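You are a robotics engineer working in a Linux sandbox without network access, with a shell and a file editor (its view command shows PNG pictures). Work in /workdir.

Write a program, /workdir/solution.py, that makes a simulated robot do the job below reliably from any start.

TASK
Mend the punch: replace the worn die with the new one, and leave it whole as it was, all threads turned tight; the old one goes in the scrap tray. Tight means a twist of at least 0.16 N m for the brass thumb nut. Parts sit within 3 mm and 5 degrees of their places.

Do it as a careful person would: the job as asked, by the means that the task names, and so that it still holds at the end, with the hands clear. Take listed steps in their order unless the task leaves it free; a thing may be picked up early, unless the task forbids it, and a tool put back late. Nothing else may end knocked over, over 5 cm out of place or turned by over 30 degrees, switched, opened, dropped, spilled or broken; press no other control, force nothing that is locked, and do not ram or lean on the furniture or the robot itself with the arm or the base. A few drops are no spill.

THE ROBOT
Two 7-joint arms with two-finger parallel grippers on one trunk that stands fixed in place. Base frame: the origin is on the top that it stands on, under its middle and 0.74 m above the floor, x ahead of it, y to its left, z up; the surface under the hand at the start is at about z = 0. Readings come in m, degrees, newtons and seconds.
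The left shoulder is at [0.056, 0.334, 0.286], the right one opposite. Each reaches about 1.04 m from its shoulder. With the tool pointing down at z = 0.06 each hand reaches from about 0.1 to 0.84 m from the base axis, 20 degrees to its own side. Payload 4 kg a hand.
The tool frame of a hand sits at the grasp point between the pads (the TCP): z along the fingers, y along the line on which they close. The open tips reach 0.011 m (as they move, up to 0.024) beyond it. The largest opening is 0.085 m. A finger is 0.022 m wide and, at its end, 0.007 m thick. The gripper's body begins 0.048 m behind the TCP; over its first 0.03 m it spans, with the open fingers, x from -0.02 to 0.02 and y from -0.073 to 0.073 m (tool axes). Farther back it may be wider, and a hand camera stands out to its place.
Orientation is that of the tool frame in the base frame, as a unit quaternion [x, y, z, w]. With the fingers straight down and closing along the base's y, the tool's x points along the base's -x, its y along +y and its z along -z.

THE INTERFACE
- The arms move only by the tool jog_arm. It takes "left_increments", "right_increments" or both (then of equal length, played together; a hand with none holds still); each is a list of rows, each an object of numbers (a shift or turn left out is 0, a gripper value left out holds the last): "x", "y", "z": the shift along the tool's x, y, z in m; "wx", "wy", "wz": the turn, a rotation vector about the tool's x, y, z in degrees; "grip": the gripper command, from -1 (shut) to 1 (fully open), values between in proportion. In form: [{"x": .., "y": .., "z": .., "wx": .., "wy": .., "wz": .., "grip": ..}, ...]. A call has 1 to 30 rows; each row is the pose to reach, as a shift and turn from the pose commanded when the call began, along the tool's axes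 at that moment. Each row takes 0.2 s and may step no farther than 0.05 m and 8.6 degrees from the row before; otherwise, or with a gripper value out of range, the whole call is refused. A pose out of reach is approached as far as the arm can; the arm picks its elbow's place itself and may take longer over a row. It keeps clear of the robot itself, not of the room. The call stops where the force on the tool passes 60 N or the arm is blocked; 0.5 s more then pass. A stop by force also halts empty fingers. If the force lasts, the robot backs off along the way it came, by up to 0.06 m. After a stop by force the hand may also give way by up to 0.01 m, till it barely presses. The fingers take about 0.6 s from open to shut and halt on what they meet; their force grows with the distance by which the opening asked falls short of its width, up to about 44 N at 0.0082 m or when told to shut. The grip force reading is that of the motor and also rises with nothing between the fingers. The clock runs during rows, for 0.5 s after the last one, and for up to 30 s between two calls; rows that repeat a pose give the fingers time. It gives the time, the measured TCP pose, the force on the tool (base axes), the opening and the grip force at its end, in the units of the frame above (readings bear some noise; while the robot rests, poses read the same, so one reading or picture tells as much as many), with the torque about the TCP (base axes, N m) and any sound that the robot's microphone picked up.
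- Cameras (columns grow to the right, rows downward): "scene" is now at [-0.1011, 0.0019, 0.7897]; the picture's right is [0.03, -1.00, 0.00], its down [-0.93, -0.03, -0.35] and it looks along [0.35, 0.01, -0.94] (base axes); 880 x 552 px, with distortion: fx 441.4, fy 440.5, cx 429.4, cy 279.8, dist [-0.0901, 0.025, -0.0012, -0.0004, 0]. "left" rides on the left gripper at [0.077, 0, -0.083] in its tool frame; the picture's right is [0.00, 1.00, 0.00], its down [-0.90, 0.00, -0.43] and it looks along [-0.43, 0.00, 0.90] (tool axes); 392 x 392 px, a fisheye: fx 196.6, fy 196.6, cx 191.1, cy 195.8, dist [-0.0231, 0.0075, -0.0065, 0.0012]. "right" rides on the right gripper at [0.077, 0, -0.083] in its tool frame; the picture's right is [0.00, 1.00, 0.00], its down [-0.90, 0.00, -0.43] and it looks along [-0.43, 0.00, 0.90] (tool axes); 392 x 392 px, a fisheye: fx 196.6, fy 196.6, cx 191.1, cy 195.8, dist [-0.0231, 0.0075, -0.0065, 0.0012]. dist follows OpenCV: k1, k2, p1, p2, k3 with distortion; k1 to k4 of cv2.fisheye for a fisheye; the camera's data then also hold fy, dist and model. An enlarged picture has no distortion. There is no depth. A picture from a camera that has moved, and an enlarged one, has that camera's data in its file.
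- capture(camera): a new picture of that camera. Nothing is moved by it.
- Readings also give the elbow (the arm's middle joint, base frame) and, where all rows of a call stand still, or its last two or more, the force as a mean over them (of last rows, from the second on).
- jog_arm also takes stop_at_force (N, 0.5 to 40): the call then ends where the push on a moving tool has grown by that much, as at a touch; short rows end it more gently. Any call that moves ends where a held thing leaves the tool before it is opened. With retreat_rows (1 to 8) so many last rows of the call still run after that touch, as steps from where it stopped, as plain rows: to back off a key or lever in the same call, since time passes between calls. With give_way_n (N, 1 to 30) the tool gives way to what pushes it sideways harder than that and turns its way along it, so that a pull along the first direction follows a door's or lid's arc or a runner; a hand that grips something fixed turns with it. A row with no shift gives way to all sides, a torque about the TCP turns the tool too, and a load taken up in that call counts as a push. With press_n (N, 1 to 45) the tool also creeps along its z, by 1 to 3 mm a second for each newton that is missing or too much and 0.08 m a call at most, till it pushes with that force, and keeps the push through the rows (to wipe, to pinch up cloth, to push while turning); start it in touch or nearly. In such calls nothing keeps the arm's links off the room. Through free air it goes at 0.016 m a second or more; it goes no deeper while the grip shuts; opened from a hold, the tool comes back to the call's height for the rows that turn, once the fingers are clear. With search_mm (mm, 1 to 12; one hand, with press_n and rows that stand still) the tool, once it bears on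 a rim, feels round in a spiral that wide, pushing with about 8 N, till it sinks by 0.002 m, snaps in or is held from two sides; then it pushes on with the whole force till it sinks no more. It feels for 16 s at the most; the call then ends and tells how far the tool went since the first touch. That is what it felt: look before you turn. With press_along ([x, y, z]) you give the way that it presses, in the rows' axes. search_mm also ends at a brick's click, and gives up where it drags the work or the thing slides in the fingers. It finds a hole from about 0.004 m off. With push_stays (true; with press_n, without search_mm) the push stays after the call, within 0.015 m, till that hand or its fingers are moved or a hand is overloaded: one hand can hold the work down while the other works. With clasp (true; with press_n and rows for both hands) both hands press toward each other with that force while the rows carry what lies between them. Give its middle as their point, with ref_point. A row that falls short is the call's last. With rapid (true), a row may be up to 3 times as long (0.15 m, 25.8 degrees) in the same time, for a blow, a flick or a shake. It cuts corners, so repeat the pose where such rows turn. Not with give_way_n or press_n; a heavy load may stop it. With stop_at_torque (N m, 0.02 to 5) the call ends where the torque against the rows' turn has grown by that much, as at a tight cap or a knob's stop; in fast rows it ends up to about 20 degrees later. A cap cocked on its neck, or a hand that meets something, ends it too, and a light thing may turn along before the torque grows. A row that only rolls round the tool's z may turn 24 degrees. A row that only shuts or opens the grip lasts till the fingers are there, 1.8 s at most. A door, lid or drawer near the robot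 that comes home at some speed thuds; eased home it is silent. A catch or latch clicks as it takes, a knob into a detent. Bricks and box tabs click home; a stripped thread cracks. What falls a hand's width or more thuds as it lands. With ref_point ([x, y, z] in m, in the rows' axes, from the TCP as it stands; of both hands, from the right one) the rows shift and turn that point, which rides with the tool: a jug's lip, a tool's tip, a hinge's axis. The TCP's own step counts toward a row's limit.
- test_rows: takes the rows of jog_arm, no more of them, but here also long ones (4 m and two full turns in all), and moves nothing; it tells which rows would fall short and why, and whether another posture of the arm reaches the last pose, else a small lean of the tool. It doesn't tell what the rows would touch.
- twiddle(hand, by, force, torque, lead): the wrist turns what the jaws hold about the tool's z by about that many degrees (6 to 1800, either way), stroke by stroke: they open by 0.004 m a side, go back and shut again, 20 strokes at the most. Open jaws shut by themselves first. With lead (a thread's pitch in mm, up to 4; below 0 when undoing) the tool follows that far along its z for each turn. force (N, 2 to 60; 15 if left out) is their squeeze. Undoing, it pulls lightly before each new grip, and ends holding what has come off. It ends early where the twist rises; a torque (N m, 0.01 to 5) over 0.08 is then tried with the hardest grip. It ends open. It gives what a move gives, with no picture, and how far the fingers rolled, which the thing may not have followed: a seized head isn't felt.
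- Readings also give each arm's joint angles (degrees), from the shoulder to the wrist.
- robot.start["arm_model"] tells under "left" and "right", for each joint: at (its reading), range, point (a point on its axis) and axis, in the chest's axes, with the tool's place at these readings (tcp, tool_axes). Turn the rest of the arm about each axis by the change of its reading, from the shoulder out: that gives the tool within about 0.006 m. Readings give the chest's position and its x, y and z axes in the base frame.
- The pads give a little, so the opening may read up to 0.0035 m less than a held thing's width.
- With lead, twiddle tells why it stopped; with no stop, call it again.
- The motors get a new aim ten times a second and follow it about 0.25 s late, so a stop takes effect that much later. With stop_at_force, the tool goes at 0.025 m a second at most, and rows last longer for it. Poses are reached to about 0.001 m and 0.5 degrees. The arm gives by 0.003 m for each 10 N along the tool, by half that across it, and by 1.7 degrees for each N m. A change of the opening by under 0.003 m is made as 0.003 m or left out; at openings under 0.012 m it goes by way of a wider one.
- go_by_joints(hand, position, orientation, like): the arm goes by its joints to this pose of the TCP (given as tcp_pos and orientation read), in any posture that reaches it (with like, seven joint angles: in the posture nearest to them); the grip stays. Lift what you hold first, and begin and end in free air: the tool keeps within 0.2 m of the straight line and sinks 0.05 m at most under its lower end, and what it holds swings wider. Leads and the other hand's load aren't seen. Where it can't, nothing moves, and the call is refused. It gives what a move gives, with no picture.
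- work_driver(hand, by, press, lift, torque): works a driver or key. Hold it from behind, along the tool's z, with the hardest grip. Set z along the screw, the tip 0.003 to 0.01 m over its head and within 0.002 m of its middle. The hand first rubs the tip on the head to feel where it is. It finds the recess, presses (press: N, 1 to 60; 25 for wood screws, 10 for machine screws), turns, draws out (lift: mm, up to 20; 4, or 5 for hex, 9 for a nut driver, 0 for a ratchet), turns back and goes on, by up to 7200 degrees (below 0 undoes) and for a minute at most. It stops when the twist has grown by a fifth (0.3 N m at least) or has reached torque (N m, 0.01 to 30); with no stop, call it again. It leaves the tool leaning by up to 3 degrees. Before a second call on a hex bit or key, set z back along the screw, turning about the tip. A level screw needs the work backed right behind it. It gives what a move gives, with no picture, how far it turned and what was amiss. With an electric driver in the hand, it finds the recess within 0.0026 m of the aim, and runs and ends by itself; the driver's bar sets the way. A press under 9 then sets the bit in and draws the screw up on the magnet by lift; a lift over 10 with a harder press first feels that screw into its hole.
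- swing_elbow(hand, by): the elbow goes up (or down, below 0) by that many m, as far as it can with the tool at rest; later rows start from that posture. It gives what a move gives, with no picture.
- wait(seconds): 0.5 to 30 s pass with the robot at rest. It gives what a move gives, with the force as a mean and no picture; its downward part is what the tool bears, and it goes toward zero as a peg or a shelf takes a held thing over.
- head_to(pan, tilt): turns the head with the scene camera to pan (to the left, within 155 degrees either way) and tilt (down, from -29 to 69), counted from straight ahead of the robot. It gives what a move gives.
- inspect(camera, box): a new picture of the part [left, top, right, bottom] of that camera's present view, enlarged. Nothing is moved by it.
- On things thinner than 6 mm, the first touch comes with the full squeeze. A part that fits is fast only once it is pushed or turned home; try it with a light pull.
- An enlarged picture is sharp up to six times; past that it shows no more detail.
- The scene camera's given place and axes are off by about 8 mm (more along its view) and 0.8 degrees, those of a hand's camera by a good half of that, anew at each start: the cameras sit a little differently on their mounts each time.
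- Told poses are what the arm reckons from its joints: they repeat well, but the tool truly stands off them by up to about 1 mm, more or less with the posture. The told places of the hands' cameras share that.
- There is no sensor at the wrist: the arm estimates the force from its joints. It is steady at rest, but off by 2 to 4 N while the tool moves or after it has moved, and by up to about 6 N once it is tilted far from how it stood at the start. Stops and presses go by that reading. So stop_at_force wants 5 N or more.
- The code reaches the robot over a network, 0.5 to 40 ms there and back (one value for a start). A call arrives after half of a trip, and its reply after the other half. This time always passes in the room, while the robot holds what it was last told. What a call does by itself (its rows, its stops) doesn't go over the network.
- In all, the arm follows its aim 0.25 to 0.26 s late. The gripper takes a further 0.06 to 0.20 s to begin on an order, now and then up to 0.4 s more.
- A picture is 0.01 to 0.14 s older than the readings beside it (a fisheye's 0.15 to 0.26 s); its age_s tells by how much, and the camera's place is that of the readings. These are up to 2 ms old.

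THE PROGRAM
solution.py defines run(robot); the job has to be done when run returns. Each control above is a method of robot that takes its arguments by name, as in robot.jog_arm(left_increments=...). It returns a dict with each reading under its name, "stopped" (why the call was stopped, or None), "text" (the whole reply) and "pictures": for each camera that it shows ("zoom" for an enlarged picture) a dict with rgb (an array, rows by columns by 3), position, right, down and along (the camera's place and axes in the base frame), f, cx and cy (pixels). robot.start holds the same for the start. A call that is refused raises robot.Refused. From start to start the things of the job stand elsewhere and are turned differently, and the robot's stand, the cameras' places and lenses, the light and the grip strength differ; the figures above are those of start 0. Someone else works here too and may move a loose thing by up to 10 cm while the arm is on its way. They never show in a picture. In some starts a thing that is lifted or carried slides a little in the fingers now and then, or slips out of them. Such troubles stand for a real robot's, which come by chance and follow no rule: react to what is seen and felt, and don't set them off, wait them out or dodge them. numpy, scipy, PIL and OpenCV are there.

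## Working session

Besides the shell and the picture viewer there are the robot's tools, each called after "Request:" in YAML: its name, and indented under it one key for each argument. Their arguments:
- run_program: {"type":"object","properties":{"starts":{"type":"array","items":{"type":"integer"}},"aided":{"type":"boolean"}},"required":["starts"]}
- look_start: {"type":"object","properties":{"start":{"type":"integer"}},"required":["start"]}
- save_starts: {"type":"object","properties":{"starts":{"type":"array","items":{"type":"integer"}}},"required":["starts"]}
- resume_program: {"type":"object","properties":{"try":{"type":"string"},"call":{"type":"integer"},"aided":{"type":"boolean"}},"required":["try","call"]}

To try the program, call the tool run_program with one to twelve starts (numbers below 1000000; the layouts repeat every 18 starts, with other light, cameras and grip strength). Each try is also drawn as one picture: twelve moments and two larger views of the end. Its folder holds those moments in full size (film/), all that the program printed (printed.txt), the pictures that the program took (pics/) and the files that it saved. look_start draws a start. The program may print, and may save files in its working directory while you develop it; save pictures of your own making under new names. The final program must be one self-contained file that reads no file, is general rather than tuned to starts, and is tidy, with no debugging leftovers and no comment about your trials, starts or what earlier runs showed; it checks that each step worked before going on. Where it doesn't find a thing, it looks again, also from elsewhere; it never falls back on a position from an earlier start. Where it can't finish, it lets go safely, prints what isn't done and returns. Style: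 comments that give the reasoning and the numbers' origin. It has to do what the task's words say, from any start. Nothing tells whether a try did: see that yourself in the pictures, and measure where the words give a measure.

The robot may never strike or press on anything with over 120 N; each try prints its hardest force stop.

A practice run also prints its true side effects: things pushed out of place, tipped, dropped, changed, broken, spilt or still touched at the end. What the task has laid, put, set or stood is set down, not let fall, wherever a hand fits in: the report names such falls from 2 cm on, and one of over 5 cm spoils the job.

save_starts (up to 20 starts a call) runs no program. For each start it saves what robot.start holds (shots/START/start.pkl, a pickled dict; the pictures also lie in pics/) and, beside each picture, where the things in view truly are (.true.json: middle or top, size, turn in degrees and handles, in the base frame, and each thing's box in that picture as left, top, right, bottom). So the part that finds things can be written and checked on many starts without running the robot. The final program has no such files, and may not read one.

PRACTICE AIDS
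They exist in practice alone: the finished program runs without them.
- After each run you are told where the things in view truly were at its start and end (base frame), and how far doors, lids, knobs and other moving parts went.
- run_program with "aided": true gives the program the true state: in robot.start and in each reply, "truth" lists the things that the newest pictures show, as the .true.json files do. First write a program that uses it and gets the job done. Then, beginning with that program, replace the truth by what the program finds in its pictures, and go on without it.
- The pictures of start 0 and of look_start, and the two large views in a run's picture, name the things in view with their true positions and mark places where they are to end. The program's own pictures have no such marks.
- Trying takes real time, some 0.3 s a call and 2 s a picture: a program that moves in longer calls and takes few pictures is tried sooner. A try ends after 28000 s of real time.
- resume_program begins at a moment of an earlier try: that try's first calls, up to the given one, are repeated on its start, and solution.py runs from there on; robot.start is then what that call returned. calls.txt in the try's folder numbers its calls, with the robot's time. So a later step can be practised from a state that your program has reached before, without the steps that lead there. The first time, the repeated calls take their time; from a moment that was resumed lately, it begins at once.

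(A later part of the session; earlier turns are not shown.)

```bash
cd /workdir; cat src/b_vision.py; grep -n "STAGED\|Traceback\|Error" /tmp/h/log.txt | head
```

```text
# ------------------------------------------------------------------------- seeing

GOOD_FIT = 0.55     # least score of a fit by edges; clutter stays under it


class Grid:
    """A level square of points; rows run along the base's x, columns along its y."""

    def __init__(self, middle, half, step):
        self.count = int(np.ceil(half / step))
        self.middle, self.step = np.array(middle, float), step
        self.shape = (2 * self.count + 1,) * 2

    def point(self, row, column):
        cells = np.stack([row - self.count, column - self.count, np.zeros_like(row)], -1)
        return self.middle + self.step * cells

    def points(self):
        return self.point(*np.indices(self.shape))

    def cell(self, points):
        return (points[..., :2] - self.middle[:2]) / self.step + self.count

    def read(self, image, points):
        cell = np.clip(np.rint(self.cell(points)).astype(int), 0, 2 * self.count)
        return image[cell[..., 0], cell[..., 1]]


class View:
    """A picture with its camera. Colours are given as shares of the bench's own grey,
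    which takes out the camera's brightness and colour cast."""

    def __init__(self, picture, spheres):
        self.picture, self.spheres = picture, spheres
        self.rgb = cv2.GaussianBlur(np.asarray(picture["rgb"], np.float32), (0, 0), 0.6)
        self.grey = np.ones(3, np.float32)
        self.correct(np.zeros(6))

    def correct(self, mount):
        """Allow for the camera's true seat: a shift and a turn (rad) in its own axes."""
        told = np.column_stack([self.picture[axis] for axis in ("right", "down", "along")])
        self.eye = np.asarray(self.picture["position"]) + told @ mount[:3]
        self.axes = told @ Rotation.from_rotvec(mount[3:]).as_matrix()

    def pixels(self, points):
        lens = self.picture
        x, y, z = np.moveaxis((points - self.eye) @ self.axes, -1, 0)
        across = np.hypot(x, y) + 1e-9
        # No lens here sees 70 degrees (1.22 rad) off its axis; the lens models fold back beyond.
        angle = np.minimum(np.arctan2(across, z), 1.22)
        if lens.get("model") == "fisheye":
            scale = angle * np.polyval([*lens["dist"][::-1], 1], angle ** 2) / across
        else:
            scale = np.tan(angle) / across
        x, y = x * scale, y * scale
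        if lens.get("model") == "radial":
            k1, k2, p1, p2, k3 = lens["dist"]
            r2 = x * x + y * y
            gain = np.polyval([k3, k2, k1, 1], r2)
            x, y = (x * gain + 2 * p1 * x * y + p2 * (r2 + 2 * x * x),
                    y * gain + p1 * (r2 + 2 * y * y) + 2 * p2 * x * y)
        return np.stack([lens["cx"] + lens["f"] * x, lens["cy"] + lens.get("fy", lens["f"]) * y], -1)

    def colours(self, points):
        """The colours at a table (rows by columns) of points."""
        where = self.pixels(points).astype(np.float32)
        return cv2.remap(self.rgb, where, None, cv2.INTER_LINEAR, borderMode=cv2.BORDER_REPLICATE) / self.grey

    def shows(self, points):
        """Which points lie in the picture and are not hidden by the robot."""
        where = self.pixels(points)
        shown = ((where > 1) & (where < np.array(self.rgb.shape[1::-1]) - 2)).all(-1)
        rays = unit(points - self.eye)
        if self.picture.get("model") == "fisheye":
            shown &= rays @ self.axes[:, 2] > np.cos(np.radians(58))    # its round field
        for *middle, radius in self.spheres:
            line = middle - self.eye
            if line @ line > radius ** 2:
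                shown &= rays @ line < np.sqrt(line @ line - radius ** 2)
        return shown

    def cast(self, points, z):
        """Where the lines of sight through the points meet the level z."""
        rays = points - self.eye
        return self.eye + rays * (z - self.eye[2]) / rays[..., 2:]

    def pixel_size(self, point):
        return 0.001 / np.linalg.norm(self.pixels(point + 0.001 * self.axes[:, 0]) - self.pixels(point))

    def balance(self, points=None):
        """Take the grey from points of bare bench; most of what lies just ahead of the robot is."""
        if points is None:
            points = Grid((0.2, 0, 0), 0.45, 0.01).points()[25:65].reshape(-1, 3)
        self.grey = np.median((self.colours(points[None])[0] * self.grey)[self.shows(points)], 0)
        return self


def has_colour(colours, name):
    """Sort colours (as shares of the bench's grey) into the few that the things have."""
    red, green, blue = np.moveaxis(colours, -1, 0)
    light = colours.mean(-1)
    if name == "red":
        return np.maximum(green, blue) < 0.55 * red
    if name == "amber":     # yellow paint and rust
        return (blue < 0.8 * red) & (blue < green) & (green > 0.55 * red) & (green < 1.05 * red)
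    if name == "wood":      # paler than paint
        return has_colour(colours, "amber") & (blue > 0.5 * red)
    if name == "brass":     # its glare can be plain white
        return has_colour(colours, "amber") | (light > 1.05)
    if name == "blue":
        return (red < 0.82 * blue) & (light < 0.85)
    if name == "dark":
        return light < 0.55
    return (light > 0.6) & (colours.min(-1) > 0.72 * colours.max(-1))      # bare steel


def draw(view, grid, thing):
    """How the thing looks to the view, cast on the grid: each cell's solid, counted from 1."""
    image = np.zeros(grid.shape, np.uint8)
    for number, solid in sorted(enumerate(thing.kind.solids, 1), key=lambda item: item[1].high):
        outlines = np.vstack([thing.outline(solid, z) for z in (solid.low, solid.high)])
        cells = grid.cell(view.cast(outlines, grid.middle[2]))[:, ::-1]
        cv2.fillConvexPoly(image, cv2.convexHull(np.rint(cells * 16).astype(np.int32)), number, shift=4)
    return image


def match_colours(view, thing, slack, yaws):
    """Slide the thing's drawing over the picture, by up to slack and at each yaw.
    Returns the best score (1: all of it in view, in the right colours) and that place."""
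    kind = thing.kind
    level, half = thing.at(z=kind.height / 2), kind.extent + kind.height / 2 + 0.01
    small, large = Grid(level, half, 0.002), Grid(level, half + slack, 0.002)
    colours, shown = view.colours(large.points()), view.shows(large.points())
    names = np.array([None] + [solid.colour for solid in kind.solids])
    agree = {name: (shown * (2.0 * has_colour(colours, name) - 1)).astype(np.float32) for name in set(names[1:])}
    best = (-np.inf, None)
    for yaw in yaws:
        drawing = draw(view, small, replace(thing, yaw=yaw))
        scores = []
        for name, agreement in agree.items():
            stencil = (names == name)[drawing].astype(np.float32)
            area = stencil.sum()
            if name and area > 50:      # slivers tell nothing
                scores.append(cv2.matchTemplate(agreement, stencil / area, cv2.TM_CCORR))
        score = np.mean(scores, 0)
        row, column = np.unravel_index(score.argmax(), score.shape)
        if score[row, column] > best[0]:
            shift = large.point(row + small.count, column + small.count) - level
            best = (score[row, column], replace(thing, foot=thing.foot + shift, yaw=yaw))
    return best


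def find_by_colour(view, thing, reach):
    """Search for a large thing within reach of its place, from patches of its main colour."""
    grid = Grid(thing.top, reach + thing.kind.extent, 0.004)
    mask = has_colour(view.colours(grid.points()), thing.kind.body.colour) & view.shows(grid.points())
    share = cv2.GaussianBlur(mask.astype(np.float32), (0, 0), 0.015 / grid.step)
    peaks = np.argwhere((share == ndimage.maximum_filter(share, 21)) & (share > 0.3))
    best = (-np.inf, None)
    for cell in sorted(peaks, key=lambda cell: -share[tuple(cell)])[:10]:
        seed = replace(thing, foot=np.r_[grid.point(*cell)[:2], thing.foot[2]])
        best = max(best, match_colours(view, seed, 0.08, thing.yaw + np.arange(-90, 90, 10)), key=lambda b: b[0])
    if best[1] is None:
        return best
    return match_colours(view, best[1], 0.01, best[1].yaw + np.arange(-7, 8))


@lru_cache
def wireframe(kind):
    """Points along all edges of a kind: for each its place, the edge's direction and the
    normals of the two faces that meet there; then which are the body's, and which lie
    on a pin's smooth side."""
    rows, of_body, smooth = [], [], []
    bores = [pin(diameter, 0, kind.body.high, u=u) for u, diameter in kind.bores]
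    for solid in (*kind.solids, *bores):
        outline = corners(solid, 48 if solid is kind.body else 24)
        sides = np.roll(outline, -1, 0) - outline
        outward = np.cross(unit(sides), UP)
        for i, (corner, side) in enumerate(zip(outline, sides)):
            for t, (z, face) in product((0,) if solid.radius else np.linspace(0.12, 0.88, 16),
                                        ((solid.low, -UP), (solid.high, UP))):
                rows.append((corner + t * side + z * UP, unit(side), face, face if solid in bores else outward[i]))
                smooth.append(False)
            if solid.radius and solid not in bores:
                for z in np.arange(solid.low + 0.002, solid.high - 0.001, 0.002):
                    rows.append((corner + z * UP, UP, outward[i - 1], outward[i]))
                    smooth.append(True)
        of_body += [solid is kind.body] * (len(rows) - len(of_body))
    return (*np.array(rows).swapaxes(0, 1), np.array(of_body), np.array(smooth))


def edges(thing, eye):
    """The points on a thing's edges that an eye sees, their directions, and weights that sum
    to 1. An edge shows where a face at it does, a smooth side only where it turns away."""
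    points, directions, first, second, of_body, smooth = wireframe(thing.kind)
    body, sight = thing.kind.body, unit((eye - thing.foot) @ thing.axes - points)
    first, second = (first * sight).sum(1), (second * sight).sum(1)
    seen = np.where(smooth, first * second < 0, np.maximum(first, second) > 0.15)
    for z in (body.low, body.high):     # the body hides what lies behind it
        way = (z - points[:, 2]) / (sight[:, 2] + 1e-9)
        crossing = points + way[:, None] * sight
        seen &= of_body | (way <= 0) | (Thing("", thing.kind, 0 * UP).beside(body, crossing) > 0)
    weights = np.linalg.norm(np.cross(directions, sight), axis=1)[seen]
    return thing.foot + points[seen] @ thing.axes.T, directions[seen] @ thing.axes.T, weights / weights.sum()


def match_edges(view, guesses, reach):
    """Slide the guesses (one part in several attitudes) over the picture, by up to reach.
    Returns the best places with their scores: 1 where the picture has edges all along
    the part's own, about 0 on clutter."""
    middle, half = guesses[0].middle, guesses[0].kind.extent + 0.02
    step = max(view.pixel_size(middle), reach / 300, half / 70, 0.0008)
    large, small = Grid(middle, reach + half, step), Grid(middle, half, step)
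    image = cv2.GaussianBlur(np.sqrt(view.colours(large.points())), (0, 0), 0.9)
    along_x, along_y = np.gradient(image, axis=(0, 1))
    # Squaring the slopes as complex numbers doubles their angle, so light-to-dark and
    # dark-to-light count alike. Slopes under 0.008 a cell are grain and shading.
    slope = ((along_x + 1j * along_y) ** 2).mean(-1)
    slope *= view.shows(large.points()) / (np.abs(slope) + 0.008 ** 2)
    field = np.dstack([slope.real, slope.imag]).astype(np.float32)
    score, choice = -1, 0
    for number, guess in enumerate(guesses):
        points, directions, weights = edges(guess, view.eye)
        flat = view.cast(points, middle[2])
        along = view.cast(points + 0.001 * directions, middle[2]) - flat
        cells = np.clip(np.rint(small.cell(flat)).astype(int), 0, 2 * small.count)
        stencil = np.zeros((*small.shape, 2), np.float32)
        np.add.at(stencil, tuple(cells.T), toward(2 * heading(along) + 180)[:, :2] * weights[:, None])
        scores = cv2.matchTemplate(field, stencil, cv2.TM_CCORR)
        score, choice = np.maximum(score, scores), np.where(scores > score, number, choice)
    peaks = np.argwhere((score == ndimage.maximum_filter(score, 7)) & (score > 0.2))
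    return [(score[row, column], guesses[choice[row, column]].posed(large.point(row + small.count, column + small.count)))
            for row, column in sorted(peaks, key=lambda cell: -score[tuple(cell)])[:8]]


# What a fit may change: shifts along the base's x, y and z, and turns about them.
ON_THE_LEVEL, ONLY_HEIGHT, UPRIGHT, ANYHOW = (1, 1, 0, 0, 0, 1), (0, 0, 1, 0, 0, 0), (1, 1, 1, 0, 0, 1), (1,) * 6


def edge_offsets(view, thing, window):
    """Look to both sides of each edge point, as far as the window, for the picture's edge.
    Returns rows of: point, direction looked in, offset found, weight (0 where none is)."""
    points, directions, weights = edges(thing, view.eye)
    normals, steps = unit(np.cross(directions, points - view.eye)), np.linspace(-1, 1, 25)
    lines = points[:, None] + window * steps[:, None] * normals[:, None]
    span = max(view.pixel_size(thing.middle), 0.0003) * normals[:, None]
    change = np.linalg.norm(np.sqrt(view.colours(lines + span)) - np.sqrt(view.colours(lines - span)), axis=-1)
    peak = (change * (1 - 0.3 * steps ** 2)).argmax(1)
    weights = weights * view.shows(points)
    clear = (change.max(1) > 0.04) & (peak > 0) & (peak < len(steps) - 1)
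    return np.c_[points, normals, window * steps[peak], clear * weights / max(weights.sum(), 0.7)]


def refine(views, thing, free):
    """Fit the thing's edges to those in the views, to a fraction of a pixel.
    Returns the share of its edges that were met, and the fitted thing."""
    pixel, lever = max(view.pixel_size(thing.middle) for view in views), thing.kind.extent
    if thing.kind.round and not thing.tipped:
        free = (*free[:5], 0)
    for window in np.maximum((0.003, 0.003, 0.002, 0.0015, 0.001, 0.001), 1.5 * pixel):
        rows = np.vstack([edge_offsets(view, thing, window) for view in views])
        points, normals, offsets, clear = rows[:, :3], rows[:, 3:6], rows[:, 6], rows[:, 7] / len(views)
        effect = np.c_[normals, np.cross(points - thing.middle, normals) / lever] * free
        weights = clear
        for _ in range(6):      # least squares that lets go of points on other things' edges
            weighted = effect.T * weights
            change = np.linalg.solve(weighted @ effect + 1e-3 * np.eye(6), weighted @ offsets)
            misfit = offsets - effect @ change
            weights = clear / (1 + (3 * misfit / window) ** 2) ** 2
        if free[3]:
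            angles = Rotation.from_matrix(Rotation.from_rotvec(change[3:] / lever).as_matrix() @ thing.axes).as_euler("ZYX", degrees=True)
        else:
            angles = (thing.yaw + np.degrees(change[5] / lever),)
        thing = thing.posed(thing.middle + change[:3], *angles)
    return clear @ (np.abs(misfit) < max(0.0006, 0.6 * pixel)), thing


def has_its_colour(view, thing):
    """Whether the body has its colour, just inside the edge of the end that faces the eye."""
    body = thing.kind.body
    facing = unit(view.eye - thing.middle) @ thing.axes[:, 2]
    z = (body.low + body.high + facing * (body.high - body.low)) / 2
    points = 0.8 * thing.outline(body, z) + 0.2 * thing.at(z=z)
    return has_colour(view.colours(points[None]), body.colour).mean() >= 0.5


def checked(view, matches, free):
    """The best matches that have the part's colour, fitted closely and scored anew."""
    matches = [match for match in best_first(matches)[:80] if has_its_colour(view, match[1])][:16]
    fits = [refine([view], guess, free) for _, guess in matches]
    return best_first(((score + met) / 2, fitted) for (score, _), (met, fitted) in zip(matches, fits))


def find_by_edges(view, part, reach):
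    """Search for a part within reach of its place, lying as it does. Returns (score, part), the best first."""
    turns = (0,) if part.kind.round and not part.tipped else range(-8, 9, 2)
    return checked(view, match_edges(view, [part.posed(part.middle, part.yaw + turn) for turn in turns], reach), ON_THE_LEVEL)


def attitudes(part):
    """Yaws, tilts and rolls in which a fallen part may lie, finely enough for a fit to start from."""
    if part.kind.round:
        steps = {0: 360, 30: 45, 60: 30, 90: 15} | ({} if part.kind.reversible else {120: 30, 150: 45, 180: 360})
        return [(yaw, 0, roll) for roll, step in steps.items() for yaw in range(0, 360, step)]
    slants = [(tilt, 0) for tilt in (0, 14, -14, 28, -28)] + [(0, 30), (0, -30)]
    if part.kind is HOLDER:     # it cannot stand on its punch
        slants += [(0, roll) for roll in (65, -65, 90, -90)]
    return [(part.yaw + turn, *slant) for turn in range(-90, 90, 4) for slant in slants]


def find_fallen(view, part, middles, reach):
    """Search for a part that may lie anyhow, within reach of any of the middles."""
    middles = middles[view.shows(middles)]
    guesses = [part.posed(0 * UP, *angles) for angles in attitudes(part)]
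    matches = [match for middle in middles
               for match in match_edges(view, [replace(guess, foot=guess.foot + middle) for guess in guesses], reach)]
    return checked(view, matches, ANYHOW)


def find_in_hand(view, part):
    """Fit a held part, which may have slid down in the fingers. Returns (score, part).
    One picture of a small part cannot tell down from away, so that one only gets a new height."""
    free = ONLY_HEIGHT if part.kind.round else UPRIGHT
    return best_first(refine([view], part.posed(part.middle - slide * UP), free) for slide in (0, -0.004, 0.004, 0.008, 0.012))[0]


def surround(thing, margin):
    """Points round the body, with a margin: what a close look has to take in."""
    body = thing.kind.body
    outline = thing.outline(body, (body.low + body.high) / 2)
    return (outline[:, None] + margin * toward(np.arange(0, 360, 45))).reshape(-1, 3)


def plain_cells(view, grid):
    """Where the view shows something smooth and grey, as the bare bench is."""
    colours = view.colours(grid.points())
    slopes = np.gradient(cv2.GaussianBlur(np.log(colours + 0.05), (0, 0), 0.8), grid.step, axis=(0, 1))
    # Shading and grain change the bench's brightness by under 0.7 % a mm; edges by more.
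    return (np.hypot(*slopes).mean(-1) < 7) & has_colour(colours, "steel")


def grown(mask, by, grid):
    return ndimage.distance_transform_edt(~mask) * grid.step <= by


def find_leaflet(view, punch):
    """The leaflet stands behind the punch and faces it: a large patch of print with bare
    bench before and beside it. Returns a score of up to 1 and the leaflet."""
    grid = Grid(punch.at(v=0.3), 0.75, 0.003)
    printed = ~grown(~grown(~plain_cells(view, grid), 0.02, grid), 0.02, grid)
    evidence = view.shows(grid.points()) * (2.0 * printed - 1)
    body = LEAFLET.body

    def border(u, v, yaw, inset):
        """Points along the foot and the sides of its face, for many places at once."""
        along = np.linspace(-0.95, 0.95, 24)
        side = np.r_[along * body.half_u, np.sign(along) * (body.half_u - inset)]
        up = np.r_[np.full(24, inset), np.abs(along) * 0.15]
        back = np.where(up > 0, up * LEAFLET_SLANT, up) - body.half_v
        return (punch.at(u, v)[:, None] + side[:, None] * toward(yaw)[:, None]
                + back[:, None] * toward(yaw + 90)[:, None] + np.maximum(up, 0)[:, None] * UP)

    def around(middle, half, step):
        axes = [m + np.arange(-h, h + s / 2, s) for m, h, s in zip(middle, half, step)]
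        return np.array(list(product(*axes))).T

    places = around((0, 0.36, punch.yaw), (0.36, 0.16, 32), (0.02, 0.01, 4))
    scores = sum(sign * grid.read(evidence, view.cast(border(*places, inset), 0)).mean(1)
                 for sign, inset in ((1, 0.01), (1, 0.04), (-1, -0.02), (-1, -0.03))) / 4
    # The patch takes in the shadow at its foot, so the card's own edges settle the place.
    places = around(places[:, scores.argmax()], (0.032, 0.024, 5), (0.004, 0.002, 0.7))
    step = np.sqrt(view.colours(border(*places, 0.003))) - np.sqrt(view.colours(border(*places, -0.003)))
    u, v, yaw = places[:, np.minimum(step.mean(-1), 0.15).mean(1).argmax()]
    return scores.max(), Thing("leaflet", LEAFLET, punch.at(u, v), yaw)
176: 153  329.4    PRINT STAGED left spring tilt 45.0 [0.17 0.15 0.17]
399: 377  666.1    PRINT STAGED stripper plate tilt 15.0 [ 0.32 -0.34  0.13]
```

```bash
cd /workdir; cat src/c_arm.py
```

```text
# ------------------------------------------------------------------------- arms

# A hand's pose is (x, y, z, yaw, lean): the TCP, the heading of the camera's side, and
# the lean about the closing line, by which the fingers point toward the camera's side.

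UPPER_ARM, FOREARM, WRIST = 0.4208, 0.3143, 0.3095      # from the robot's arm model
WIDE_OPEN = 0.085
FINGER_HALF_WIDTH = 0.011


def tool_axes(pose):
    """The tool's x, y and z, as the columns of a matrix."""
    lean = np.radians(pose[..., 4:5])
    ahead = toward(pose[..., 3])
    return np.stack([np.cos(lean) * ahead + np.sin(lean) * UP, toward(pose[..., 3] - 90),
                     np.sin(lean) * ahead - np.cos(lean) * UP], -1)


def pose_of(place, axes):
    return np.r_[place, heading(axes[:, 1]) + 90, np.degrees(np.arcsin(axes[2, 0]))]


def raised(pose, by):
    return pose + np.array([0, 0, by, 0, 0])


def tip_depth(opening):
    """How far the finger tips stand beyond the TCP: they swing outward as they shut."""
    return np.interp(opening, (0.030, 0.045, 0.060, 0.085), (0.0236, 0.022, 0.019, 0.011))


def grip_value(opening):
    return float(np.clip(2 * opening / WIDE_OPEN - 1, -1, 1))


def hand_balls(opening, shut=None):
    """The hand as balls (x, y, z, radius in tool axes), while it goes from opening to shut."""
    tip, jaw = tip_depth(opening if shut is None else shut), opening / 2
    balls = [(0, 0, z, 0.045) for z in (-0.12, -0.17, -0.22, -0.27, -0.31)]     # palm and wrist
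    balls += [(0, y, -0.066, 0.02) for y in np.linspace(-0.054, 0.054, 5)]      # linkage
    balls += [(-0.04, 0, -0.125, 0.022), (0.05, 0, -0.17, 0.04)]                # boxes on the wrist
    balls += [(0.077, 0, -0.087, 0.022)]                                        # camera
    for side in (-1, 1):
        balls.append((0, side * (jaw + 0.016), tip - 0.052, 0.016))             # knuckle
        for x in (-0.006, 0.006):                                               # pad
            balls += [(x, side * (jaw + radius - 0.0015), tip - back, radius)
                      for back, radius in ((0.005, 0.005), (0.016, 0.0055), (0.030, 0.008))]
    return np.array(balls)


def placed(balls, pose):
    """The balls' middles in the base frame, for one pose or many."""
    return pose[..., None, :3] + balls[:, :3] @ np.swapaxes(tool_axes(pose), -1, -2)


def grip_pose(kind, feet, yaws, lean, up=UP):
    """The hand's poses for gripping a part of this kind that stands at the feet.
    The lean counts from the part's own upright, wherever that points."""
    bite = min((kind.body.high - kind.tips) / 2, 0.006)     # from the finger tips to the part's axis
    poses = np.zeros(np.shape(yaws) + (5,))
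    poses[..., 3], poses[..., 4] = yaws, lean + np.degrees(np.arctan2(-toward(yaws) @ up, up[2]))
    slant = np.radians(lean)
    contact = feet + up * (kind.tips + FINGER_HALF_WIDTH * abs(np.sin(slant)) + bite * np.cos(slant))
    poses[..., :3] = contact - (tip_depth(kind.width) - bite) * tool_axes(poses)[..., 2]
    return poses


def cloud(kind):
    """Points all over a part's ends, in its own frame, so close that no post fits between."""
    points = []
    for solid in kind.solids:
        if solid.radius:
            end = np.vstack([corners(solid, 8), (solid.u, solid.v, 0)])
        else:
            end = np.array(list(product(np.linspace(-1, 1, 9), (-1, 0, 1), (0,)))) * (solid.half_u, solid.half_v, 0)
        points += [end + solid.low * UP, end + solid.high * UP]
    return np.vstack(points)


class Hold:
    """How a part sits in the hand."""

    def __init__(self, part, pose, grip):
        self.part, self.grip = part, grip
        self.unsure = bool(part.tipped or grip.flipped)     # it has to be stood down and taken anew
        self.measure(part, pose)

    def measure(self, seen, pose):
        axes = tool_axes(pose)
        self.offset, self.yaw = (seen.foot - pose[:3]) @ axes, seen.yaw - pose[3]
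        self.balls = np.pad(self.offset + cloud(seen.kind) @ seen.axes.T @ axes, ((0, 0), (0, 1)))

    def centre(self):
        """The jaws push a part to their middle, and a plate square to them."""
        self.offset[1], self.yaw = 0.0, -self.grip.side

    def foot(self, pose):
        return pose[:3] + tool_axes(pose) @ self.offset


class Rig:
    """The robot, with its newest readings."""

    def __init__(self, robot):
        self.robot, self.readings = robot, dict(robot.start)
        self.arms = [Arm(self, "left"), Arm(self, "right")]

    def call(self, control, **arguments):
        reply = getattr(self.robot, control)(**arguments)
        self.readings.update(reply)
        return reply

    def view(self, picture):
        """A view that knows which parts of the picture the robot itself fills."""
        mast = np.linspace((0.045, 0, 0.085, 0.04), (-0.03, 0, 0.03, 0.06), 4)
        column = np.linspace((-0.01, 0, 0.12, 0.04), (-0.15, 0, 0.6, 0.04), 16)
        return View(picture, np.vstack([mast, column] + [arm.balls() for arm in self.arms]))

    def scene_view(self, pan):
        self.call("head_to", pan=float(pan), tilt=69.0)
        self.call("wait", seconds=0.5)
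        return self.view(self.call("capture", camera="scene")["pictures"]["scene"]).balance()


class Arm:
    def __init__(self, rig, side):
        self.rig, self.side = rig, side
        start = rig.robot.start
        self.shoulder = np.r_[start["arm_model"][side]["point"][0][:2], 0] + start["chest position"]
        self.parked = False
        self.hold = None
        self.mount = None       # how its camera is off its told place, once that is measured
        self.grey = None        # the bench's colour in its camera
        self.forget_aim()
        self.first_view, self.first_frame = View(start["pictures"][side], ()), self.frame()

    def read(self, name):
        return np.array(self.rig.readings[f"{self.side}_{name}"], float)

    @property
    def opening(self):
        return float(self.read("gripper_width"))

    def frame(self):
        return self.read("tcp_pos"), Rotation.from_quat(self.read("orientation")).as_matrix()

    @property
    def pose(self):
        """The pose last commanded."""
        return pose_of(*self.aim)

    @property
    def told_pose(self):
        return pose_of(*self.frame())

    def balls(self):
        joints = [self.shoulder * (1, 1, 0), self.shoulder, self.read("elbow"), self.wrist(self.pose)]
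        links = [np.linspace(np.r_[a, radius], np.r_[b, radius], 10)
                 for a, b, radius in zip(joints, joints[1:], (0.056, 0.065, 0.055))]
        hand = hand_balls(self.opening)
        return np.vstack(links + [np.c_[placed(hand, self.pose), hand[:, 3]]])

    # --- what the arm can reach

    def wrist(self, pose):
        return pose[..., :3] - WRIST * tool_axes(pose)[..., 2]

    def roll(self, pose):
        """About what the last joint has to turn, with the elbow up."""
        return wrap(pose[..., 3] - heading(pose[..., :3] - self.shoulder))

    def spare_reach(self, pose):
        """How far the wrist stays inside the shell that the elbow's range (2 to 145 degrees)
        allows, and outside the zone over the shoulder where the arm would have to whip round."""
        line = self.wrist(pose) - self.shoulder
        distance = np.linalg.norm(line, axis=-1)
        return np.minimum.reduce([distance - 0.243, 0.735 - distance, np.hypot(line[..., 0], line[..., 1]) - 0.17])

    def cramp(self, pose):
        """A cost near the ends of reach, and where the upper arm would tip over backward:
        from there its first joint soon runs to its end."""
        from_top = np.linalg.norm(self.wrist(pose) - self.shoulder - UPPER_ARM * UP, axis=-1)
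        return 3 * lack(self.spare_reach(pose), 0.06) + 4 * lack(from_top - FOREARM, 0.06)

    def rise_to_reach(self, pose):
        """How far a pose that is too near the shoulder has to rise to be in reach."""
        line = self.wrist(pose) - self.shoulder
        missing = 0.255 ** 2 - line[..., 0] ** 2 - line[..., 1] ** 2
        return np.where(missing > 0, np.sqrt(np.abs(missing)) - line[..., 2], 0)

    def strain(self, pose):
        """A cost that rises toward the ends of reach and roll, and is infinite at them."""
        roll = np.abs(self.roll(pose))
        return np.where((self.spare_reach(pose) > 0.012) & (roll < 152), self.cramp(pose) + (roll / 130) ** 4, np.inf)

    # --- moving

    def forget_aim(self):
        self.aim, self.sightings = self.frame(), 0

    def jog(self, rows, free=False, **options):
        """Run rows and keep track of the commanded pose, from which the next rows count.
        Each call lands about 0.6 mm off it, so readings taken in free air are averaged in."""
        reply = self.rig.call("jog_arm", **{f"{self.side}_increments": rows}, **options)
        place, axes = self.aim
        shift = axes @ [rows[-1].get(key, 0) for key in ("x", "y", "z")]
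        turn = Rotation.from_rotvec([rows[-1].get(key, 0) for key in ("wx", "wy", "wz")], degrees=True)
        place, axes = place + shift, axes @ turn.as_matrix()
        told_place, told_axes = self.frame()
        twist = Rotation.from_matrix(axes.T @ told_axes).as_rotvec()
        short = np.linalg.norm(told_place - place) > 0.004 or np.linalg.norm(twist) > np.radians(3)
        if reply["stopped"] or "out of reach" in reply["text"] or (free and short):
            self.forget_aim()
            return False
        if free:
            self.sightings += 1
            place = place + (told_place - place) / self.sightings
            axes = axes @ Rotation.from_rotvec(twist / self.sightings).as_matrix()
        self.aim = (place, axes)
        return True

    def rows(self, poses):
        place, axes = self.aim
        rows, last = [], np.zeros(3)
        for pose in poses:
            turn = Rotation.from_matrix(axes.T @ tool_axes(pose)).as_rotvec(degrees=True)
            if np.linalg.norm(turn - last) > 180:       # keep a roll going past half a turn
                turn *= 1 - 360 / np.linalg.norm(turn)
            last = turn
            values = np.r_[axes.T @ (pose[:3] - place), turn]
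            rows.append(dict(zip(("x", "y", "z", "wx", "wy", "wz"), map(float, values))))
        return rows

    def follow(self, poses, free=True, **options):
        """Go through the poses, one a row. Returns whether the hand got to the last."""
        return all(self.jog(self.rows(poses[i:i + 30]), free, **options) for i in range(0, len(poses), 30))

    def line(self, goal, step=0.02, **options):
        """Go straight to a pose near by, by step a row."""
        start = self.pose
        change = goal - start
        change[3] = wrap(change[3])
        count = int(max(np.linalg.norm(change[:3]) / step, np.linalg.norm(change[3:]) / 7)) + 1
        return self.follow(np.linspace(start, start + change, count + 1)[1:], **options)

    def can_follow(self, ways):
        """Ask the robot itself, which also knows its own body. It takes 30 long rows."""
        each = 26 // max(sum(len(way) > 1 for way in ways), 1)
        picked = [pose for way in ways for pose in way[::-len(way) // each][::-1]]
        try:
            reply = self.rig.robot.test_rows(**{f"{self.side}_increments": self.rows(picked)})
        except self.rig.robot.Refused:
            return False
        return "fall short" not in reply["text"]

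        self.jog([{"grip": grip_value(opening)}])

    def check_hold(self):
        """Keep the held part's place up to date, and notice when it has left the fingers."""
        hold = self.hold
        if hold:
            hold.part.take_place_of(Thing("", hold.part.kind, hold.foot(self.told_pose), self.told_pose[3] + hold.yaw))
            if self.opening < hold.grip.handle.width - 0.005:       # the pads give by up to 3.5 mm
                self.hold = None
                raise Lost(f"the {hold.part.name} is not in the fingers")

    def raise_elbow(self):
        """Rolling the hand lets the elbow wander; up, it is clear of the room and the mast."""
        line = self.wrist(self.pose) - self.shoulder
        sideways = np.cross(line, (0, 0, 1))
        bend = np.cross(line, self.read("elbow") - self.shoulder)
        if sideways @ bend < np.cos(np.radians(30)) * np.linalg.norm(sideways) * np.linalg.norm(bend):
            self.rig.call("swing_elbow", hand=self.side, by=0.3)
            self.forget_aim()

    def unwind(self):
        """Bring a parked arm whose upper arm leans backward into its plain posture."""
        joints = self.read("joint angles")
        if joints[1] < 0 or abs(joints[2]) > 100:
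            place, axes = self.aim
            outward = heading(place - self.shoulder) * np.sign(self.shoulder[1])
            with suppress(self.rig.robot.Refused):
                self.rig.call("go_by_joints", hand=self.side, position=place.tolist(),
                              orientation=Rotation.from_matrix(axes).as_quat().tolist(),
                              like=[float(-outward), 13, 0, 100, 0, 65, 0])
            self.forget_aim()

    # --- looking

    def look(self, points=None):
        """A picture from the hand's camera; with points, enlarged to just take them in."""
        self.rig.call("wait", seconds=0.5)      # its pictures are up to 0.26 s old
        if points is None:
            picture = self.rig.call("capture", camera=self.side)["pictures"][self.side]
        else:
            # The camera rides on the hand, so the first picture tells where they will show.
            (place, axes), (first_place, first_axes) = self.frame(), self.first_frame
            self.first_view.correct(np.zeros(6) if self.mount is None else self.mount)
            where = self.first_view.pixels(first_place + (points - place) @ axes @ first_axes.T)
            size = len(self.first_view.rgb)
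            half = min(np.ptp(where, axis=0).max(), size - 2) / 2
            middle = np.clip((where.min(0) + where.max(0)) / 2, half, size - 1 - half)
            box = [int(value) for value in np.r_[middle - half, middle + half]]
            picture = self.rig.call("inspect", camera=self.side, box=box)["pictures"]["zoom"]
        view = self.rig.view(picture)
        if self.mount is not None:
            view.correct(self.mount)
        if self.grey is not None:
            view.grey = self.grey
        return view
```

```bash
cd /workdir; cat src/d_room.py
```

```text
# ------------------------------------------------------------------------- the room

HEADROOM = 0.018        # in passing: for a part that slides down in the fingers, and for cut corners
OVER_BENCH = 0.038      # no loose thing, wherever it has been moved, is taller than 32 mm
OVER_CLUTTER = 0.12     # where the bench is hidden, or other things lie on it


class Room:
    """What stands on the bench, and the ways for a hand through it."""

    def __init__(self, rig):
        self.things = [Thing("mast", MAST, np.zeros(3)), Thing("mast's foot", MAST_FOOT, np.zeros(3))]
        self.things += [Thing("pedestal", PEDESTAL, arm.shoulder * (1, 1, 0)) for arm in rig.arms]
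        self.base = self.rest = self.tray = None
        self.seats = {}     # each part as it belongs in the punch
        self.used = []      # where parts have been put down; if that did not help, another place may
        self.grid = Grid((0.2, 0, 0), 0.9, 0.003)
        # Maps of the distance to anything but bare bench, to clutter, and to the bench's edge.
        self.room_around = self.to_clutter = self.to_edge = None

    def note(self, thing):
        self.things = [other for other in self.things if other.name != thing.name] + [thing]
        return thing

    def block_off(self, place):
        """Keep away from a place where something was felt."""
        self.things.append(Thing("something", Kind((pin(0.06, 0, 0.035),)), place * (1, 1, 0)))

    def chart(self, view, punch):
        """Map the bare bench: smooth grey in large pieces round the punch. The wall stands where it ends."""
        grid, points = self.grid, self.grid.points()
        hidden = np.any([draw(view, grid, thing) for thing in self.things if thing.kind is LEAFLET], 0)
        plain = plain_cells(view, grid) & view.shows(points) & ~hidden
        pieces, count = ndimage.label(~grown(~plain, 0.012, grid))
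        near = np.bincount(pieces[apart(points, punch.foot) < 0.47], minlength=count + 1) * grid.step ** 2
        bare = grown((pieces > 0) & (near[pieces] > 0.004), 0.012, grid) & (apart(points, punch.foot) < 0.7)
        if not bare.any():
            raise Trouble("no bare bench is in view")
        # The punch is bolted down square to the bench.
        along = (points - punch.foot) @ punch.axes[:, :2]
        low, high = np.percentile(along[bare], (0.3, 99.7), axis=0)
        self.to_edge = np.minimum(along - low, high - along).min(-1)
        self.note(Thing("wall", WALL, punch.at(v=high[1]), punch.yaw))
        known = np.any([thing.beside(thing.kind.body, points) < 0.1 for thing in self.things if thing.kind is not WALL], 0)
        self.room_around = ndimage.distance_transform_edt(bare) * grid.step
        self.to_clutter = ndimage.distance_transform_edt(bare | known | (self.to_edge < 0.02)) * grid.step

    def others(self, part):
        return [thing for thing in self.things if thing is not part]

    def height_near(self, points, reach, part):
        """The top of whatever a fallen part could lie on, within reach of each point."""
        return np.max([np.where(thing.beside(solid, points) < reach, thing.foot[2] + solid.high, 0)
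                       for thing in self.others(part) if thing.kind.height < 0.2 for solid in thing.kind.solids], 0)

    def on_punch(self, part):
        """Whether a part stands in its seat, or over it on the posts."""
        return apart(part.foot, self.seats[part].foot) < 0.006 and part.foot[2] > 0.01

    def gaps(self, poses, balls, things):
        """The least gap between the balls and each of the things, at each pose."""
        points = placed(balls, poses) - balls[:, 3:] * UP
        return np.stack([np.min([np.maximum(thing.beside(solid, points) - balls[:, 3] - thing.kind.margin,
                                            points[..., 2] - thing.foot[2] - solid.high).min(-1)
                                 for solid in thing.kind.solids], 0) for thing in things], -1)

    def cost(self, arm, poses, balls, part=None, lift=0.0):
        """How ill each pose suits the arm, which also has to rise from it by lift."""
        cost = np.maximum(arm.strain(poses), arm.strain(raised(poses, lift)))
        cost[(placed(balls, poses)[..., 2] - 1.2 * balls[:, 3]).min(-1) < 0] = np.inf        # the bench
        near = np.isfinite(cost)
        gaps = self.gaps(poses[near], balls, self.others(part))
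        cost[near] += np.where(gaps.min(-1) > -0.0005, 3 * lack(gaps, 0.03).sum(-1), np.inf)
        return cost

    def rise_to_clear(self, poses, balls, part):
        """How far the balls have to rise from each pose to pass well over what is under them."""
        points = placed(balls, poses) - balls[:, 3:] * UP
        floor = np.where(self.grid.read(self.to_clutter, points) < balls[:, 3] + 0.02, OVER_CLUTTER, OVER_BENCH)
        for thing in self.others(part):
            for solid in thing.kind.solids if thing.kind.height < TALL else ():
                over = thing.beside(solid, points) < balls[:, 3] + thing.kind.margin + HEADROOM / 2
                floor = np.where(over, np.maximum(floor, thing.foot[2] + solid.high + HEADROOM), floor)
        return np.maximum((floor - points[..., 2]).max(-1), 0)

    def clear_of(self, pose, hold):
        """The pose over this one at which the held part is free of its place."""
        return raised(pose, min(self.rise_to_clear(pose, hold.balls, hold.part), 0.13))

    def edge_cost(self, points):
        """A part that gets away near the bench's edge ends on the floor."""
        return lack(self.grid.read(self.to_edge, points), 0.25)

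    def bench_places(self, part):
        """Free places for a part, as rows of x, y, z, yaw and cost: near by, with room around."""
        feet = self.grid.points()[::6, ::6][self.room_around[::6, ::6] > 0.02]
        yaws = (0,) if part.kind.round else np.arange(0, 360, 30)
        places = np.array([(*foot, yaw, 0) for foot in feet[apart(feet, part.foot) < 0.55] for yaw in yaws]).reshape(-1, 5)
        balls = np.pad(np.unique(cloud(part.kind)[:, :2], axis=0), ((0, 0), (0, 2)))
        points = placed(balls, places)
        # The bare patch already stops about 10 mm short of things, at their shadows.
        room = np.minimum(self.grid.read(self.room_around, points) + 0.01, self.grid.read(self.to_clutter, points) - 0.02).min(-1)
        places, room = places[room > 0.012], room[room > 0.012]
        room = np.minimum(room, self.gaps(raised(places, -1), balls, self.others(part)).min(-1))
        places[:, 4] = 4 * apart(places, part.foot) + 4 * lack(room, 0.06) + 10 * self.edge_cost(places)
        places[:, 4] += 3 * sum(lack(apart(places, place), 0.1) for place in self.used)
        return places[room > 0.012]

    def route(self, arm, start, goal, opening, hold=None):
        """Poses, one a row, that take the hand from start to goal: round the shoulder, bowed
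        out where need be, and no higher than it has to go. None if there is no such way."""
        part = hold and hold.part
        balls = np.vstack([hand_balls(opening)] + ([hold.balls] if hold else []))
        tall = [thing for thing in self.things if thing.kind.height >= TALL]
        ends = np.array([start, goal])
        rolls = arm.roll(ends)
        if abs(rolls[0]) > 140 and np.allclose(start, arm.pose):
            # Near half a turn only the joint tells which way round it is; the left one is mirrored.
            joint = arm.read("joint angles")[6] * np.sign(-arm.shoulder[1])
            rolls[0] = joint + wrap(rolls[0] - joint)
        # A hand that starts too near something, or at the end of its reach, may still leave.
        least_gap = np.minimum(self.gaps(ends, balls, tall).min(0) - 0.001, 0)
        least_reach = min(arm.spare_reach(start) - 0.001, 0.008)
        t, bows = np.linspace(0, 1, 31)[:, None], np.linspace(-1, 1, 27) * max(0.18, apart(start, goal) / 3)
        bearing = np.interp(t, (0, 1), heading(ends[:, :3] - arm.shoulder))
        ways = []
        for turning in ((0, 1), (0, 0.5), (0.5, 1)):        # the part of the way on which the hand turns
            lattice = np.zeros((len(t), len(bows), 5))
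            lattice[..., :3] = (arm.shoulder + np.interp(t, (0, 1), apart(ends, arm.shoulder))[..., None] * toward(bearing)
                                + bows[:, None] * toward(heading(goal - start) + 90))
            lattice[..., 3], lattice[..., 4] = bearing + np.interp(t, turning, rolls), np.interp(t, turning, ends[:, 4])
            # It climbs 1.5 m for each m; a turn counts as the way that its camera goes.
            climb = 1.5 * (apart(start, goal) + 0.1 * np.radians(np.ptp(rolls)))
            lattice[..., 2] = np.maximum(start[2] - climb * t, goal[2] - climb * (1 - t)).clip(ends[:, 2].min())
            lattice[..., 2] += np.maximum(self.rise_to_clear(lattice, balls, part), arm.rise_to_reach(lattice))
            gaps = self.gaps(lattice, balls, tall)
            costs = 6 * lattice[..., 2] + lack(gaps, 0.05).sum(-1) + arm.cramp(lattice) / 3
            costs += 2 * self.edge_cost(lattice) if hold else 0
            costs[(gaps < least_gap).any(-1) | (arm.spare_reach(lattice) < least_reach)] = np.inf
            cost, track = cheapest_track(costs)
            way = lattice[np.arange(len(t)), track]
            way[:, 2] = (way[:, 2] - climb * np.abs(t - t.T)).max(1)
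            if arm.spare_reach(way).min() >= least_reach:
                ways.append((cost - 3 * np.ptp(turning), way))
        step = 0.025 if hold else 0.04
        for _, way in cheapest_first(ways):
            return np.vstack([paced(np.array([start, way[0]]), step), paced(way, step), paced(np.array([way[-1], goal]), step)])
        return None


def cheapest_track(costs, swerve=0.3):
    """The cheapest way down a table of costs, from the middle column back to it and by at
    most one column a row. Returns its cost and its columns."""
    columns, middle = np.arange(costs.shape[1]), costs.shape[1] // 2
    totals = [np.where(columns == middle, 0, np.inf)]
    for row in costs[1:]:
        totals.append(row + np.minimum(totals[-1], ndimage.minimum_filter1d(totals[-1], 3) + swerve))
    track = [middle]
    for total in totals[-2::-1]:
        aside = np.abs(columns - track[-1])
        track.append(np.where(aside <= 1, total + aside * swerve, np.inf).argmin())
    return totals[-1][middle], track[::-1]


def paced(way, step):
    """The way in rows of at most step and 7 degrees (8.6 are allowed). The last is repeated,
    so that the arm, which follows a row late, does not cut the corner that comes next."""
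    way = way.copy()
    way[:, 3] = np.unwrap(way[:, 3], period=360)
    change = np.diff(way, axis=0)
    rows = np.maximum(np.linalg.norm(change[:, :3], axis=1) / step, np.abs(change[:, 3:]).sum(1) / 7)
    rows = np.r_[0, np.cumsum(rows)]
    if rows[-1] < 0.001:
        return way[-1:]
    stops = np.r_[np.linspace(0, rows[-1], int(rows[-1]) + 2)[1:], rows[-1]]
    return np.column_stack([np.interp(stops, rows, column) for column in way.T])


class Pilot:
    """Takes the hands through the room."""

    def __init__(self, rig, room):
        self.rig, self.room = rig, room

    def travel(self, arm, goal):
        way = self.room.route(arm, arm.pose, goal, arm.opening, arm.hold)
        if way is None:
            raise NoWay(f"there is no clear way for the {arm.side} hand")
        arm.parked = False
        for piece in np.array_split(way, len(way) // 30 + 1):
            arrived = arm.follow(piece)
            arm.check_hold()
            arm.raise_elbow()
            if not arrived:
                raise NoWay(f"the {arm.side} hand was stopped on its way")

    def travel_to_best(self, arm, poses, costs):
        """Go to the cheapest of the poses that the hand can get to."""
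        ranked = [pose for _, pose in cheapest_first(zip(costs, poses))]
        for pose in ranked[:4] + ranked[4:40:4]:
            way = self.room.route(arm, arm.pose, pose, arm.opening, arm.hold)
            if way is not None and arm.can_follow([way]):
                return self.travel(arm, pose)
        raise NoWay(f"the {arm.side} hand cannot get where it is needed")

    def park(self, arm):
        """Swing an arm away from the other, well over the bench."""
        if not arm.parked:
            outward = np.arange(-60, 91, 15)
            bearings = outward * np.sign(arm.shoulder[1])
            poses = np.column_stack([(arm.shoulder + 0.38 * toward(bearings))[:, :2],
                                     np.full(len(bearings), 0.25), bearings, 0 * bearings])
            self.travel_to_best(arm, poses, self.room.cost(arm, poses, hand_balls(arm.opening)) - outward / 30)
            arm.unwind()
            arm.parked = True

    def back_off(self, arm):
        """Free a hand that is cornered: a step to where it has more room, and if it is empty, a fresh start."""
        poses = arm.pose + np.pad(0.05 * toward(np.arange(0, 360, 45)), ((0, 0), (0, 2)))
        with suppress(NoWay):
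            self.travel_to_best(arm, poses, self.room.cost(arm, poses, hand_balls(arm.opening), arm.hold and arm.hold.part))
        with suppress(NoWay):
            if not arm.hold:
                self.park(arm)

    def make_room_for(self, arm):
        for other in self.rig.arms:
            if other is not arm:
                self.park(other)

    def go_and_see(self, arm, point, height, back, roll=None):
        """Bring the camera over a point: the TCP at that height, and back from the point by that much."""
        yaws, leans = np.array(list(product(np.arange(0, 360, 10), (0, 15, 25)))).T
        poses = np.column_stack([(point - back * toward(yaws))[:, :2], np.full(len(yaws), height), yaws, leans])
        costs = self.room.cost(arm, poses, hand_balls(arm.opening), arm.hold and arm.hold.part) + leans / 5
        costs += np.abs(arm.roll(poses) - arm.roll(arm.pose)) / 200 if roll is None else np.abs(arm.roll(poses) - roll) / 15
        if np.isfinite(costs).any():
            self.make_room_for(arm)
        self.travel_to_best(arm, poses, costs)
```

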